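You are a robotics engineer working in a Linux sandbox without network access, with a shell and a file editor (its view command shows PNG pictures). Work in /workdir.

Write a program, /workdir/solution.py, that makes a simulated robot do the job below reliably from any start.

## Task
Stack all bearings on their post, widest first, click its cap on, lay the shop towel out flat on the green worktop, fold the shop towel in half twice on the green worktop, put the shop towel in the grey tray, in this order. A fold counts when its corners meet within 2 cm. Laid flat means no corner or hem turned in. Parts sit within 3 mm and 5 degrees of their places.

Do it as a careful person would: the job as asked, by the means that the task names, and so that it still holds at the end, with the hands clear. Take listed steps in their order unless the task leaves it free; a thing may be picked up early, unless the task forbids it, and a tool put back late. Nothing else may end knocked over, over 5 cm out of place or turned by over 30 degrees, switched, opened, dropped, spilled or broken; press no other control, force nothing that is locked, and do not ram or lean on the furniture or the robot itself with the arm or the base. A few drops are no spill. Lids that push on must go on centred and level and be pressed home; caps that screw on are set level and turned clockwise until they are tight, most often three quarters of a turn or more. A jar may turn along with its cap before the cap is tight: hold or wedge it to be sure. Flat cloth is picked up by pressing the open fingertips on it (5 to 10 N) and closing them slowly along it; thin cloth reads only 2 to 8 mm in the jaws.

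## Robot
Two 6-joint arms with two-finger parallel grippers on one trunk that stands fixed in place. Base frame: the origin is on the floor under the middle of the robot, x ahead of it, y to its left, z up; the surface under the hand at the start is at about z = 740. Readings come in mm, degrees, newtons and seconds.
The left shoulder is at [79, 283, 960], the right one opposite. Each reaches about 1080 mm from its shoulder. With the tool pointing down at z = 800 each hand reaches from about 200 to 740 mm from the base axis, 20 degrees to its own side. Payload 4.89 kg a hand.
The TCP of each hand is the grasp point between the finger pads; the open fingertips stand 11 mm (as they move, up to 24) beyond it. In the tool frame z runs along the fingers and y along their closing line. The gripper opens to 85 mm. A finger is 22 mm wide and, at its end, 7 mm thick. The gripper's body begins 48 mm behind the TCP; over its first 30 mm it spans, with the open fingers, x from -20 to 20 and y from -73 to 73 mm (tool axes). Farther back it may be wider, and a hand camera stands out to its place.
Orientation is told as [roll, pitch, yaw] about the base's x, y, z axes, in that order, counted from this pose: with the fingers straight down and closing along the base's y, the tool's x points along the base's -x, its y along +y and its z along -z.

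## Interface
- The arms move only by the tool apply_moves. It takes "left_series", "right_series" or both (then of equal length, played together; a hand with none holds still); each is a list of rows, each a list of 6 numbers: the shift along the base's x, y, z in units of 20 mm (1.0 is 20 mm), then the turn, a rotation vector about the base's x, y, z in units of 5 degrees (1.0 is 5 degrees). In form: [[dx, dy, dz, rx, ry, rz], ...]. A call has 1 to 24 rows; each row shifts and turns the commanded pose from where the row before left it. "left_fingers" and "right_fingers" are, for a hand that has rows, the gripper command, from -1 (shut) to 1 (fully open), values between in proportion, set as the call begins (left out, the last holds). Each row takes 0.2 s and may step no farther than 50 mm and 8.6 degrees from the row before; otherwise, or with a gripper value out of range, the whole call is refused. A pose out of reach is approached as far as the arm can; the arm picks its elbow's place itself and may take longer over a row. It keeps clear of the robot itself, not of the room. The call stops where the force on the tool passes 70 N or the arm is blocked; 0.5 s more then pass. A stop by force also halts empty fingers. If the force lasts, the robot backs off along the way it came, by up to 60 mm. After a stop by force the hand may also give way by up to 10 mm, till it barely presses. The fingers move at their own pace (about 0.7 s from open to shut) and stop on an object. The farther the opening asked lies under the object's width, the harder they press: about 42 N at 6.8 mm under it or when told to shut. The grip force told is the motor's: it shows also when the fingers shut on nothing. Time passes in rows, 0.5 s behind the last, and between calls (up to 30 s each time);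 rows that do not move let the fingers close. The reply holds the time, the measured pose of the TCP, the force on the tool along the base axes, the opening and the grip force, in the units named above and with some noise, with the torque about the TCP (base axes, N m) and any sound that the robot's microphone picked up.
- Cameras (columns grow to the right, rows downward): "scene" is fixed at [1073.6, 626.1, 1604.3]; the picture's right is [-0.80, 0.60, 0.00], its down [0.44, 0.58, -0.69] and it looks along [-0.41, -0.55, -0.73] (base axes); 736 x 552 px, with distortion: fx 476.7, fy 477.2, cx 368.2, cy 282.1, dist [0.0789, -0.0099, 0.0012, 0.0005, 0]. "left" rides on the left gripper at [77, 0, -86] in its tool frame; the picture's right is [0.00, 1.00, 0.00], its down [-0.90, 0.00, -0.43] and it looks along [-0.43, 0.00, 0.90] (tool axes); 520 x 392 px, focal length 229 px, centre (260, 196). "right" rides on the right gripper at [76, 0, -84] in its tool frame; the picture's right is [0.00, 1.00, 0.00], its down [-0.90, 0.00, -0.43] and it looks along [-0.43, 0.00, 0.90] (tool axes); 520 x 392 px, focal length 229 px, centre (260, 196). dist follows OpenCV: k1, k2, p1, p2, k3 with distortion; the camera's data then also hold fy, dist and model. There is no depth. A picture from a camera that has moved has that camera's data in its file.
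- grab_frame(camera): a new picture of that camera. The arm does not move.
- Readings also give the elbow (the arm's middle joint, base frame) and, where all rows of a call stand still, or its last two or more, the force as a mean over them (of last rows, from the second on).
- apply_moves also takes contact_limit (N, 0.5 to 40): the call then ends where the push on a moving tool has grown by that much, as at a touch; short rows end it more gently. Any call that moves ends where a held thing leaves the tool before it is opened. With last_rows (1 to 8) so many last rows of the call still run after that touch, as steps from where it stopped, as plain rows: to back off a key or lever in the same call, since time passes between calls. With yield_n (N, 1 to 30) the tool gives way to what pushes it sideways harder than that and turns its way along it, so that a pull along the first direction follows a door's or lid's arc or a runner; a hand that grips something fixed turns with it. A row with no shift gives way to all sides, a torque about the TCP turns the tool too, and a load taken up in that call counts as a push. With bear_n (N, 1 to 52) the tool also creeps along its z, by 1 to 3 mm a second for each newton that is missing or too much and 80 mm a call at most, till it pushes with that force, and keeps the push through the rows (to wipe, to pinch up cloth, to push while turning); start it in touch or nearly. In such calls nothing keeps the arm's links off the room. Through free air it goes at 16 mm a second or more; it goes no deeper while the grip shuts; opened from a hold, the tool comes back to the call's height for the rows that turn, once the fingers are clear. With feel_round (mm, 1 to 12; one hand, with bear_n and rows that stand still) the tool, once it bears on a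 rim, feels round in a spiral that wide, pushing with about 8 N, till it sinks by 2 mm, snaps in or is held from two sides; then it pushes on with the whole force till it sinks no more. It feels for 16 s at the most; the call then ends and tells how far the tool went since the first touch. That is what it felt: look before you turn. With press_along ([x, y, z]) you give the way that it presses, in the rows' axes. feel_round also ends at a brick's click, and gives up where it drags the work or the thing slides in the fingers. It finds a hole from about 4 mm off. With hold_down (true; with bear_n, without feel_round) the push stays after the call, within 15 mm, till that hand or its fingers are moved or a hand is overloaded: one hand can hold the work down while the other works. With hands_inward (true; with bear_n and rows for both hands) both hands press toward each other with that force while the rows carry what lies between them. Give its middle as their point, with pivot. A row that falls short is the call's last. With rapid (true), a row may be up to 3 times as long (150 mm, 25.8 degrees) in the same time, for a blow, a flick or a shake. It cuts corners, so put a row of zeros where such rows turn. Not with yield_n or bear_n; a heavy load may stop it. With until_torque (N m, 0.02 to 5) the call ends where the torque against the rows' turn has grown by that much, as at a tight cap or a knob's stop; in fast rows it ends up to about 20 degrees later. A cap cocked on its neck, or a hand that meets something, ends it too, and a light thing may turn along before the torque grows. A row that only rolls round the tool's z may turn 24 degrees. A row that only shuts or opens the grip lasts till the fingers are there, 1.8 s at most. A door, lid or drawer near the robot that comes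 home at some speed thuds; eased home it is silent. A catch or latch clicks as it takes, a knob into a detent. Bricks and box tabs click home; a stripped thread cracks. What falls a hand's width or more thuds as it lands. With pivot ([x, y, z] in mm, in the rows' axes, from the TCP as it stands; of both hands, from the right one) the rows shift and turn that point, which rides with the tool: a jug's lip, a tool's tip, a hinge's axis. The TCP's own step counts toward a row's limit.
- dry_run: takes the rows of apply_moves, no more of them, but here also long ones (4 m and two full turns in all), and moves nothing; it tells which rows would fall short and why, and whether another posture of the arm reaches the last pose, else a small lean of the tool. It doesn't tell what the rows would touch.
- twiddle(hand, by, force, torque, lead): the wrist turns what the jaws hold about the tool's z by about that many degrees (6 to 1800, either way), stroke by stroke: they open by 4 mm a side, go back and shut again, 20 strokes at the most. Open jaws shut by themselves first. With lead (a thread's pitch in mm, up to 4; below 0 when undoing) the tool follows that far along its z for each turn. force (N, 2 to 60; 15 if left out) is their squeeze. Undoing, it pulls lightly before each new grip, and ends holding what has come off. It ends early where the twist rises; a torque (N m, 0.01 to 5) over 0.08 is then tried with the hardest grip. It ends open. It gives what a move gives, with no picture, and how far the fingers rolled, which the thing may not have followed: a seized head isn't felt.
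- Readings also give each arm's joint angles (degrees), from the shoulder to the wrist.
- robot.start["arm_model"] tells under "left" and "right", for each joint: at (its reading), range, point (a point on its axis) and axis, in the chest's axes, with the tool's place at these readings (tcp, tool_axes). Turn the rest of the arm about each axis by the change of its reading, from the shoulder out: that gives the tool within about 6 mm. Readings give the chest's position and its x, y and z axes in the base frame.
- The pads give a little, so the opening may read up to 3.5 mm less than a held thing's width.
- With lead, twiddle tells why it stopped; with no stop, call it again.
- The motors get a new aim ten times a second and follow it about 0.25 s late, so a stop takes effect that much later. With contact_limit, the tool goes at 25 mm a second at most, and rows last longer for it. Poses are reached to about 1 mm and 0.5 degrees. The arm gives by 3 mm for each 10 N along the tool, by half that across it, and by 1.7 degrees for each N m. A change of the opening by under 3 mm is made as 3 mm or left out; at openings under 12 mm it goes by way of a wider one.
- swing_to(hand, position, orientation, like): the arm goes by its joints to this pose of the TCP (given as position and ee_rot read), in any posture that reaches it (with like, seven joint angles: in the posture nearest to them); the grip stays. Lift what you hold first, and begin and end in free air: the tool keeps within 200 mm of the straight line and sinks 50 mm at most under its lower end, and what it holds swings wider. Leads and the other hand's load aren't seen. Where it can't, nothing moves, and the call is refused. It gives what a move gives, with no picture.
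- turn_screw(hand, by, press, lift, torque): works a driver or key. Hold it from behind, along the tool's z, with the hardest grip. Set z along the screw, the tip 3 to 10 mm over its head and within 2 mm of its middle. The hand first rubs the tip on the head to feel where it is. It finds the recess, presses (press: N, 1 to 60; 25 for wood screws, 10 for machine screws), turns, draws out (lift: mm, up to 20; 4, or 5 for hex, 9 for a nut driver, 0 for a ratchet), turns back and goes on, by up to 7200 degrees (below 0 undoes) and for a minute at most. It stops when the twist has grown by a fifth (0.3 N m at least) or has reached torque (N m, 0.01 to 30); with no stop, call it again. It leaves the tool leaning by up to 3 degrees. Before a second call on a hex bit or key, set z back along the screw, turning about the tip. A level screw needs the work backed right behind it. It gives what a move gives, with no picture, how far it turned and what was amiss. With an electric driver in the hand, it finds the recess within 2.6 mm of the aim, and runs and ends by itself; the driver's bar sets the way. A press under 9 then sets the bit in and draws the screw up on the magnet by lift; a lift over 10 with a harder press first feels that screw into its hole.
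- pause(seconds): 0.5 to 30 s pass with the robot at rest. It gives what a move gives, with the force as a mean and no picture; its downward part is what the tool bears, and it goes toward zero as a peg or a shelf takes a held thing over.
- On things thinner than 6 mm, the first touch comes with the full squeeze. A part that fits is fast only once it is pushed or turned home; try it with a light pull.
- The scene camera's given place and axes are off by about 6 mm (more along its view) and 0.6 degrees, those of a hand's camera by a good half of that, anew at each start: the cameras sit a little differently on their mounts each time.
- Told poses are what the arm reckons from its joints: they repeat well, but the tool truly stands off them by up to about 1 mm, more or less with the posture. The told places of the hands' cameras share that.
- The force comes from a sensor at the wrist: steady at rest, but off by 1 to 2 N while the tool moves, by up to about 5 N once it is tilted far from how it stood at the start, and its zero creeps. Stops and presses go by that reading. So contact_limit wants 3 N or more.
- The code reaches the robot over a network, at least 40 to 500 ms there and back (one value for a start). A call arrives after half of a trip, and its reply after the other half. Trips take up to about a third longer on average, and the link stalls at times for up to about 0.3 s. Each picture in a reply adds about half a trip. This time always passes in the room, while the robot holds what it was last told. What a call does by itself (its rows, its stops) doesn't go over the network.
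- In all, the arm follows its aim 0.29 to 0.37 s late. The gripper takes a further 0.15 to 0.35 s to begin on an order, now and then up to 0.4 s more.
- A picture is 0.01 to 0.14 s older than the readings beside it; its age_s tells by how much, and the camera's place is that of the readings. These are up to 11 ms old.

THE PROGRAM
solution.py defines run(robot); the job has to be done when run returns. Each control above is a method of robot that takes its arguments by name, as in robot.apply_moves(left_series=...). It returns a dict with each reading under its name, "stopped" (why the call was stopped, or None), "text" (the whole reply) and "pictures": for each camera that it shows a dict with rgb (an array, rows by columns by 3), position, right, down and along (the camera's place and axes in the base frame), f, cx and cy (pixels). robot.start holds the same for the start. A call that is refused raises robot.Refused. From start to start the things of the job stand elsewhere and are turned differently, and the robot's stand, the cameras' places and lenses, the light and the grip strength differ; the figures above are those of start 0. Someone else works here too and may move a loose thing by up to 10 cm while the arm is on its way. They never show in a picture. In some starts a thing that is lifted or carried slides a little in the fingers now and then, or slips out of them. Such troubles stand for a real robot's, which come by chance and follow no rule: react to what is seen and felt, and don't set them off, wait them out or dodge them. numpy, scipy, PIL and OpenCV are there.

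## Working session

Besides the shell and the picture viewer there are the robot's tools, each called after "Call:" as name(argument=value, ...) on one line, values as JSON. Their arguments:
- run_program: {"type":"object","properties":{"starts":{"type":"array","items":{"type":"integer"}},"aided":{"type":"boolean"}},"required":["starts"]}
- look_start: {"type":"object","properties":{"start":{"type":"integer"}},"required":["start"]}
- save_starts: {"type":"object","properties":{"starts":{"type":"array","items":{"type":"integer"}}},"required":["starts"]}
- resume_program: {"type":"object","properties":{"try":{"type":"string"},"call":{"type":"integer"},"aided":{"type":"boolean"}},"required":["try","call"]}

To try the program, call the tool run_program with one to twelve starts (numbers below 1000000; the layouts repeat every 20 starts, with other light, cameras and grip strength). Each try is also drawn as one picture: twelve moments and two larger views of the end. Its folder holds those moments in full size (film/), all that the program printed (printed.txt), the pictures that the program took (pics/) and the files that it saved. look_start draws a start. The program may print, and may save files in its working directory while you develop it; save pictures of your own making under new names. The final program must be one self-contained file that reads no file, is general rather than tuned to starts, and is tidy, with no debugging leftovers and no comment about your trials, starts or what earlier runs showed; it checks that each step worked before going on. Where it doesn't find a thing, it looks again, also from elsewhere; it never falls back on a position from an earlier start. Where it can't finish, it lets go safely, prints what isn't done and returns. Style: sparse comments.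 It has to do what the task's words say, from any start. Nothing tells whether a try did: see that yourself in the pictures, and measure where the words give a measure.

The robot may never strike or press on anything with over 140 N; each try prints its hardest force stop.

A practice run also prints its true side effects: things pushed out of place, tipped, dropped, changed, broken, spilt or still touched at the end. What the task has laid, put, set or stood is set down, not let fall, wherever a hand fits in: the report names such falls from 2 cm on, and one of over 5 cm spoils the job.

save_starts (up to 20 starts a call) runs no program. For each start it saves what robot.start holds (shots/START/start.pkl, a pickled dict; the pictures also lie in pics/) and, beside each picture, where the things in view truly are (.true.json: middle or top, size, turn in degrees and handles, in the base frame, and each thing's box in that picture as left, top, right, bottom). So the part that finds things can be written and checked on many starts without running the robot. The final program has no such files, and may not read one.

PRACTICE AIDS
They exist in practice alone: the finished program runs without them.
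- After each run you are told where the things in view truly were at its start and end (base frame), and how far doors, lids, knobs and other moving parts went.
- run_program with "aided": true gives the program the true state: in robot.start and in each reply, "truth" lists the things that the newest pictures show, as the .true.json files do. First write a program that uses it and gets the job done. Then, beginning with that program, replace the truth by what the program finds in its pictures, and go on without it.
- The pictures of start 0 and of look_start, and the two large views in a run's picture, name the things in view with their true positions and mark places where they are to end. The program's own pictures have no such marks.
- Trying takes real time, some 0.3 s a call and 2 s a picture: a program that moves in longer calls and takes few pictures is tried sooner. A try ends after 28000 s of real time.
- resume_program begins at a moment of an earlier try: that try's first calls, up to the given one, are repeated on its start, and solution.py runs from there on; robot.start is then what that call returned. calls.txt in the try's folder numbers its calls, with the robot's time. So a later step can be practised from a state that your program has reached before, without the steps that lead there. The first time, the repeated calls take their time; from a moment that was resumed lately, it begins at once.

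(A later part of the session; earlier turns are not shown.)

```bash
cd /workdir; cat src/p1_rig.py src/p5_cloth.py; grep -n "dbg" src/p[234]*
```

```text
# Balls that wrap a hand above its fingers: middles in the tool frame, and radii.
HAND_BALLS = np.array([(0, 0, -15, 22), (0, 48, -62, 27), (0, -48, -62, 27), (0, 0, -110, 48), (0, 0, -170, 50),
                       (0, 0, -230, 55), (50, 0, -110, 25), (77, 0, -92, 27)], float)


def balls(p):
    return p[:3] + HAND_BALLS[:, :3] @ axes(p).T


def hands_apart(left, right):
    gaps = np.linalg.norm(balls(left)[:, None] - balls(right), axis=-1) - HAND_BALLS[:, 3:] - HAND_BALLS[:, 3]
    return gaps.min() > 6


class Rig:
    """The two arms, driven by absolute poses [x, y, z, roll, pitch, yaw]."""

    def __init__(self, robot):
        self.robot = robot
        self.state = robot.start
        self.sounds = ""
        self.mount = {hand: np.zeros(6) for hand in HANDS}
        self.gain = {hand: np.ones(3) for hand in HANDS}

    @property
    def clock(self):
        return self.state["clock"]

    def pose(self, hand):
        p = np.array([*self.state[hand + "_position"], *self.state[hand + "_ee_rot"]], float)
        arm = -SIDE[hand] * self.state[hand + "_joint angles"][0]
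        p[5] = arm + wrap(p[5] - arm)
        return p

    def opening(self, hand):
        return self.state[hand + "_opening"]

    def force(self, hand):
        return np.array(self.state.get(hand + "_mean force", self.state[hand + "_ft_force"]), float)

    @staticmethod
    def neutral_yaw(hand, xy):
        """The yaw at which the wrist is in the middle of its travel."""
        arm = xy[:2] - ARM_BASE[hand]
        return heading(arm) + SIDE[hand] * np.degrees(np.arcsin(min(0.9, 127 / norm(arm))))

    def rows(self, ways, step, turn):
        """Rows that take each hand through its poses, all hands in step."""
        ways = {hand: [self.pose(hand), *np.atleast_2d(way)] for hand, way in ways.items()}
        rows = {hand: [] for hand in ways}
        for k in range(len(next(iter(ways.values()))) - 1):
            legs = [way[k + 1] - way[k] for way in ways.values()]
            n = int(max(np.ceil(max(norm(d[:3]) / step, 1.15 * norm(d[3:]) / turn, 1)) for d in legs))
            for hand, way in ways.items():
                points = np.linspace(way[k], way[k + 1], n + 1)
                    twist = Rotation.from_matrix(axes(b) @ axes(a).T).as_rotvec(degrees=True)
                    rows[hand].append([float(v) for v in (*(b[:3] - a[:3]) / 20, *twist / 5)])
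        return rows

    def play(self, rows, fingers=None, **options):
        count = len(next(iter(rows.values())))
        for first in range(0, count, 24):
            call = {hand + "_series": series[first:first + 24] for hand, series in rows.items()}
            for hand, opening in (fingers or {}).items():
                call[hand + "_fingers"] = float(np.clip(opening / 42.5 - 1, -1, 1))
            self.state = self.robot.apply_moves(**call, **options)
            self.sounds += str(self.state.get("heard", ""))
            dbg_move(self, rows, fingers, options)
            if self.state["stopped"]:
                return False
        return True

    def move(self, ways, fingers=None, step=48.0, turn=8.4, **options):
        """True unless the move was stopped on the way."""
        return self.play(self.rows(ways, step, turn), fingers, **options)

    def travel(self, ways, fingers=None):
        """A brisk move through free air; True if every hand got there."""
        self.move(ways, fingers, step=70.0, turn=18.0, rapid=True)
        return self.arrived(ways)

    def follow(self, ways, **options):
        """Moves along paths to their ends, even if a hand loses its load on the way."""
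        for _ in range(3):
            self.move(ways, **options)
            if self.arrived(ways):
                return True
            gone = np.argmin(sum(np.linalg.norm(np.array(way) - self.pose(hand), axis=1) for hand, way in ways.items()))
            ways = {hand: way[min(gone + 1, len(way) - 1):] for hand, way in ways.items()}
        return False

    def arrived(self, ways, within=8.0):
        return all(norm(self.pose(hand) - np.atleast_2d(way)[-1]) < within for hand, way in ways.items())

    def stay(self, hands, rows=1, fingers=None, **options):
        return self.play({hand: [[0.0] * 6] * rows for hand in hands}, fingers, **options)

    def grip(self, fingers, **options):
        return self.stay(fingers, 1, fingers, **options)

    def reaches(self, ways, alone=False):
        """Whether the arms could follow these poses, clear of each other."""
        legs = len(np.atleast_2d(next(iter(ways.values()))))
        left, right = (np.vstack([self.pose(hand), ways.get(hand, [self.pose(hand)] * legs)]) for hand in HANDS)
        for k, t in itertools.product(range(0 if alone else legs), (0.25, 0.5, 0.75, 1.0)):
            if not hands_apart(left[k] + t * (left[k + 1] - left[k]), right[k] + t * (right[k + 1] - right[k])):
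                dbg("   hands meet", k, t)
                return False
        for step, turn in ((150, 45), (300, 90), (900, 170)):
            rows = self.rows(ways, step, turn)
            if len(next(iter(rows.values()))) <= max(24, legs):
                break
        try:
            reply = self.robot.dry_run(**{hand + "_series": series for hand, series in rows.items()})
        except self.robot.Refused:
            return False
        dbg_if("fall short" in reply["text"], "   dry:", reply["text"][:170])
        return "fall short" not in reply["text"]

    def calibrate(self, hand):
        """Finds how the hand's camera sits and sees colours, unless that is known; the fingers must be fully open."""
        if not self.mount[hand].any():
            view = self.look(hand)
            self.mount[hand] = view.mount_error()
            self.gain[hand] *= view.balance()

    def look(self, hand):
        reply = self.robot.grab_frame(camera=hand)
        dbg_truth(reply)
        picture = reply["pictures"][hand]
        rgb = np.clip(picture["rgb"] * self.gain[hand] + 0.5, 0, 255).astype(np.uint8)
        return View({**picture, "rgb": rgb}, self.pose(hand), self.opening(hand)).remounted(self.mount[hand])


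TOWEL = 400.0
CHECK = 50.0
STRIPE = 5.0


def cloth_mask(plan):
    """The largest patch of red checks, with the pale stripes along its hems."""
    red, yellow, light = chroma(plan.rgb)
    core = morph((red > 0.075) & (yellow < 0.55 * red) & plan.seen, cv2.MORPH_OPEN, 5)
    core = ndimage.binary_fill_holes(largest(morph(core, cv2.MORPH_CLOSE, 17)))
    if not core.any():
        return core
    rim = morph(core, cv2.MORPH_DILATE, 13) & (red > -0.005) & (yellow < np.maximum(0.085, 0.8 * red)) & plan.seen
    rim &= (red > 0.03) | (light > np.median(light[core]))
    return ndimage.binary_fill_holes(largest(morph(core | rim, cv2.MORPH_OPEN, 3)))


class Cloth:
    """The towel's outline in a plan, and the corners that lie free on the worktop."""

    def __init__(self, plan):
        self.plan, self.mask = plan, cloth_mask(plan)
        self.found = self.whole = self.mask.sum() > 0.04 * TOWEL ** 2
        if not self.found:
            return
        self.whole = plan.seen[morph(self.mask, cv2.MORPH_DILATE, 7)].all() and not (
            self.mask[[0, -1]].any() or self.mask[:, [0, -1]].any())
        self.points = plan.place(np.argwhere(self.mask))
        self.centre = self.points.mean(0)
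        self.cover = len(self.points) / TOWEL ** 2
        self.box = rectangle(plan.outline(self.mask))
        self.fill = len(self.points) / self.box.sides.prod()
        self.edge = self.evenly(plan.outline(self.mask))
        self.stripes = self.paleness()
        self.corners = self.free_corners()
        self.frame = [self.box_corner(*signs) for signs in ((-1, -1), (-1, 1), (1, 1), (1, -1))]
        self.sides = [norm(a.tip - b.tip) for a, b in zip(self.frame, self.frame[1:] + self.frame[:1])]

    def paleness(self):
        """A mix of red and green in which towel and worktop are equally dark and the stripes stand out."""
        rgb = cv2.GaussianBlur(self.plan.rgb, (0, 0), 0.8)
        beside = morph(self.mask, cv2.MORPH_DILATE, 25) & ~self.mask & self.plan.seen
        contrast = np.median(rgb[self.mask], 0) - np.median(rgb[beside], 0)
        mix = np.clip(contrast[0] / max(-contrast[1], 1.0), 1.0, 4.0)
        return np.log(rgb[..., 0] + mix * rgb[..., 1] + 20)

    @staticmethod
    def evenly(outline):
        """The outline smoothed, anticlockwise, one point a millimetre."""
        if cv2.contourArea(outline.astype(np.float32), True) < 0:
            outline = outline[::-1]
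        outline = ndimage.gaussian_filter1d(outline, 1.2, axis=0, mode="wrap")
        closed = np.vstack([outline, outline[:1]])
        run = np.r_[0, np.cumsum(np.linalg.norm(np.diff(closed, axis=0), axis=1))]
        at = np.arange(0, run[-1], 1.0)
        return np.stack([np.interp(at, run, closed[:, k]) for k in (0, 1)], 1)

    def around(self, point, radius=35):
        """The way into the cloth from a point of its outline, and the share of cloth about it."""
        near = self.points[np.linalg.norm(self.points - point, axis=1) < radius]
        return unit(near.mean(0) - point), len(near) / (np.pi * radius ** 2)

    def box_corner(self, *signs):
        """Where the two hems near a corner of the box would meet, and how far the cloth falls short of it."""
        inward = -np.array(signs)[:, None] * self.box.axes
        rough = self.box.centre - self.box.sides / 2 @ inward
        local = (self.edge - rough) @ inward.T
        lines = []
        for k in (0, 1):
            hem = self.edge[(local[:, k] > 38) & (local[:, k] < 140) & (local[:, 1 - k] < np.minimum(local[:, k], 50))]
            if len(hem) < 40:
                return Item(tip=rough, hems=inward, inward=unit(inward.sum(0)), end=rough, blunt=np.inf)
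            line = cv2.fitLine(hem.astype(np.float32), cv2.DIST_L1, 0, 0.01, 0.01).ravel().astype(float)
            lines.append((line[2:], line[:2] * np.sign(line[:2] @ inward[k])))
        (a, u), (b, v) = lines
        tip = a + u * np.linalg.lstsq(np.c_[u, -v], b - a, rcond=None)[0][0]
        end = self.edge[np.linalg.norm(self.edge - tip, axis=1).argmin()]
        blunt = norm(end - tip) * (self.plan.values(self.mask * 1.0, tip[None])[0] < 0.5)
        return Item(tip=tip, hems=np.array([u, v]), inward=unit(u + v), end=end, blunt=blunt)

    def free_corners(self):
        edge, n = self.edge, len(self.edge)
        ahead, behind = np.roll(edge, -25, 0) - edge, np.roll(edge, 25, 0) - edge
        angle = (np.degrees(np.arctan2(behind[:, 1], behind[:, 0]) - np.arctan2(ahead[:, 1], ahead[:, 0]))) % 360
        corners = []
        for k in np.flatnonzero((angle == ndimage.minimum_filter1d(angle, 31, mode="wrap")) & (angle < 125)):
            lines, bent = [], 0.0
            for way in (1, -1):
                arm = edge[(k + way * np.arange(6, 38)) % n]
                along = np.linalg.svd(arm - arm.mean(0))[2][0]
                along = along * np.sign(along @ (arm[-1] - arm[0]))
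                lines.append((arm.mean(0), along))
                bent = max(bent, float(np.std((arm - arm.mean(0)) @ perp(along))))
            (a, u), (b, v) = lines
            skew = abs(np.degrees(np.arcsin(np.clip(u @ v, -1, 1))))
            if skew > 28 or bent > 2.5:
                continue
            tip = a + u * np.linalg.solve(np.c_[u, -v], b - a)[0]
            blunt = norm(tip - edge[k])
            match, lined = self.pattern(tip, u, v)
            quality = match - 0.008 * skew - 0.08 * bent - 0.03 * max(0.0, blunt - 3)
            corners.append(Item(tip=tip, hems=(u, v), inward=unit(u + v), kind=sum(lined) % 2, quality=quality))
        return sorted(corners, key=lambda c: -c.quality)

    def pattern(self, tip, u, v):
        """How well the checks fit a true corner here, and which of its hems carry a stripe."""
        s = np.arange(1.5, 64.0)
        patch = tip + s[:, None, None] * u + s[None, :, None] * v
        valid = self.plan.values(self.mask.astype(np.float32), patch) > 0.99
        if valid.mean() < 0.5:
            return 0.0, (0, 0)
        seen = self.plan.values(self.stripes, patch)
        seen = seen - ndimage.gaussian_filter(seen * valid, 9) / (ndimage.gaussian_filter(valid * 1.0, 9) + 1e-6)
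        seen = seen[valid] - seen[valid].mean()
        best = (0.0, (0, 0))
        for lined in itertools.product((0, 1), repeat=2):
            for slack in itertools.product((-2.0, 0.0, 2.0), repeat=2):
                bands = []
                for has, off in zip(lined, slack):
                    middles = (STRIPE / 2 + 0.5, CHECK + 2 + off) if has else (CHECK - 1 + off,)
                    bands.append(sum(np.exp(-0.5 * ((s - m) / 2.6) ** 2) for m in middles))
                model = np.maximum(bands[0][:, None], bands[1][None, :])[valid]
                best = max(best, (float(unit(model - model.mean()) @ unit(seen)), lined))
        return best

    def first_kind(self):
        """The kind of the frame's first corner: 1 if just one of its hems carries a stripe. Kinds alternate all round."""
        fits = [self.pattern(corner.tip, *corner.hems) for corner in self.frame]
        return int(sum(match ** 3 * (-1) ** (sum(lined) + k) for k, (match, lined) in enumerate(fits)) < 0)

    def margin(self):
        """The least width of the checks along the hems; it is small where a hem is turned in."""
        widths, depths = [], np.arange(22.0, 62)
        for a, b in zip(self.frame, self.frame[1:] + self.frame[:1]):
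            along = unit(b.tip - a.tip)
            inward = perp(along) * np.sign(perp(along) @ a.inward)
            rays = a.tip + np.arange(40, norm(b.tip - a.tip) - 40, 3)[:, None, None] * along + np.arange(-30, 50)[:, None] * inward
            hem = rays[np.arange(len(rays)), (self.plan.values(self.mask * 1.0, rays) > 0.5).argmax(1)]
            pale = self.plan.values(self.stripes, hem[:, None] + depths[:, None] * inward)
            widths.append(depths[ndimage.median_filter(pale, (13, 1)).argmax(1)].min())
        return min(widths)

    def top_end(self, corner):
        """How far the uppermost layer ends from a corner of the outline, along each hem."""
        ends = [[stripe_offset(view, corner, self.plan.z, hem, 6) for view in self.plan.views[:2]] for hem in (0, 1)]
        return np.array([min((abs(end) for end in seen if end is not None), default=0.0) for seen in ends])

    def misfit(self, corner):
        """How far apart the layers end at a corner; a side longer than half the towel hides a layer that is short."""
        hidden = (2 * self.box.sides - TOWEL - 5) * (self.box.sides < 0.75 * TOWEL)
        dbg("   misfit", self.top_end(corner), self.box.sides, corner.blunt)
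        return max(norm(np.maximum(self.top_end(corner), hidden)), 1.25 * corner.blunt)


def corner_seen(view, corner, z):
    """A corner of the towel as a near view shows its hems, or None if there is none close to where it is expected."""
    plan = Plan([view], corner.tip - 110, corner.tip + 110, z)
    mask, steps, shift = cloth_mask(plan) * 1.0, np.arange(-40.0, 40), np.zeros(2)
    for k in (0, 1):
        rays = corner.tip + np.arange(28.0, 70, 2)[:, None, None] * corner.hems[1 - k] + steps[:, None] * corner.hems[k]
        inside, seen = plan.values(mask, rays) > 0.5, plan.values(plan.seen * 1.0, rays) > 0.99
        first = inside.argmax(1)
        clear = (first > 4) & seen[np.arange(len(first)), first - 4]
        shift[k] = np.median(steps[first[clear]]) - 0.5 if clear.sum() > 4 else np.nan
    if np.isnan(shift).all():
        return None
    return Item(**{**vars(corner), "tip": corner.tip + np.nan_to_num(shift) @ corner.hems, "shift": shift})


def corner_grid(corner, along, across, z):
    """Points on a level, at distances from a corner along its first and its second hem."""
    xy = corner.tip + along[:, None, None] * corner.hems[0] + across[:, None] * corner.hems[1]
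    return on_level(xy, z)


def on_level(xy, z):
    return np.dstack([xy, np.full(xy.shape[:2], z)])


def checks_in(rgb):
    red, yellow, _ = chroma(rgb)
    return morph((red > 0.075) & (yellow < 0.55 * red), cv2.MORPH_OPEN, 5)


def left_behind(view, corner, z):
    """Whether cloth still lies where a corner has been lifted."""
    dbg("   behind", checks_in(view.sample(corner_grid(corner, np.arange(5.0, 50), np.arange(-5.0, 75), z))).sum())
    return checks_in(view.sample(corner_grid(corner, np.arange(5.0, 50), np.arange(-5.0, 75), z))).sum() > 200


def tip_offset(view, corner, z):
    """How far along the hems of a corner the outermost tip of cloth lies; the fingers may be close by."""
    steps = np.arange(-36.0, 44, 0.5)
    patch = view.sample(corner_grid(corner, steps, steps, z))
    red, yellow, _ = chroma(patch)
    checks = morph(checks_in(patch), cv2.MORPH_DILATE, 25)
    cells = np.argwhere(largest(checks & morph((red > 0.01) & (yellow < np.maximum(0.085, 0.6 * red)), cv2.MORPH_OPEN, 5)))
    return steps[cells[np.argsort(cells.sum(1))[:40]].min(0)] if len(cells) > 400 else None


def stripe_offset(view, corner, z, hem, expected):
    """How far along one hem of a corner the stripes of the uppermost layer put that layer's end, or None."""
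    offsets, across, fits = np.arange(-24.0, 25) + round(expected), np.arange(24.0, 96, 2), []
    along = np.arange(offsets[0] + CHECK - 12, offsets[-1] + 2 * CHECK + 12)
    for skew in np.linspace(-0.2, 0.2, 11):
        points = corner.tip + (along[:, None] + skew * (across - 40))[..., None] * corner.hems[hem] + across[:, None] * corner.hems[1 - hem]
        green = view.sample(on_level(points, z), view.tones())[..., 1]
        ridge = np.clip(green - np.maximum(np.roll(green, 6, 0), np.roll(green, -6, 0)), -0.05, 0.25)
        fits.append(np.nansum(ridge, 1) / np.maximum(np.isfinite(ridge).sum(1), 12))
    fit = ndimage.gaussian_filter1d(np.array(fits), 1.0, axis=1).max(0)
    first, second = (np.interp(offsets + k * CHECK, along, f) for k, f in ((1, fit), (2, ndimage.maximum_filter1d(fit, 9))))
    best = (first + second + 0.3 * np.interp(offsets + 2 * CHECK - 2, along, fit)).argmax()
    return offsets[best] if first[best] + second[best] > 0.14 else None
src/p3_parts.py:124:    dbg("   cap held", best - top[:2], clarity)
src/p3_parts.py:135:    dbg("   end contrast", contrast, way, way * unit(view.origin - cap.centre) @ cap.normal)
src/p3_parts.py:212:    dbg_views("overview", views, mount=rig.mount)
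src/p3_parts.py:262:        dbg("   tray", known, box_support(views, TRAY, known[None])[0] * 100, near.centre, near.score * 100, far.centre, far.score * 100, moved)
src/p3_parts.py:273:        dbg("   post", post, clarity)
src/p4_stack.py:44:        dbg_views("look", [view], mount=self.rig.mount)
src/p4_stack.py:110:        dbg("   take", part.name, p, opening, "short", short, "shift", shift)
src/p4_stack.py:161:        dbg("survey", part.name, self.rig.state["clock"], [(f.part.name[:3], f.top.round(), round(f.score, 2)) for f in found.values()])
src/p4_stack.py:169:        dbg_fit("close", fits[0], [round(f.score, 2) for f in fits])
src/p4_stack.py:177:            dbg_fit("down", now)
src/p4_stack.py:223:            dbg_fit("held", held, held.top - top)
src/p4_stack.py:236:            dbg("   over", post - bench.post, clarity, self.pose[2] - at(seat + part.height + 5)[2])
src/p4_stack.py:239:                dbg("   aim", aim)
src/p4_stack.py:243:                dbg("   seated", self.pose[2] - at(seat)[2])
src/p4_stack.py:278:        dbg_fit("on post", found, found.foot - self.seat(part), [round(f.score, 2) for f in [home, *fits]])
src/p4_stack.py:318:        dbg_fit("cap", cap, cap.misfit)
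src/p4_stack.py:372:        dbg_if(cap, "   cap on post", cap and cap.foot - self.seat(CAP), cap and slant(cap.normal))
```

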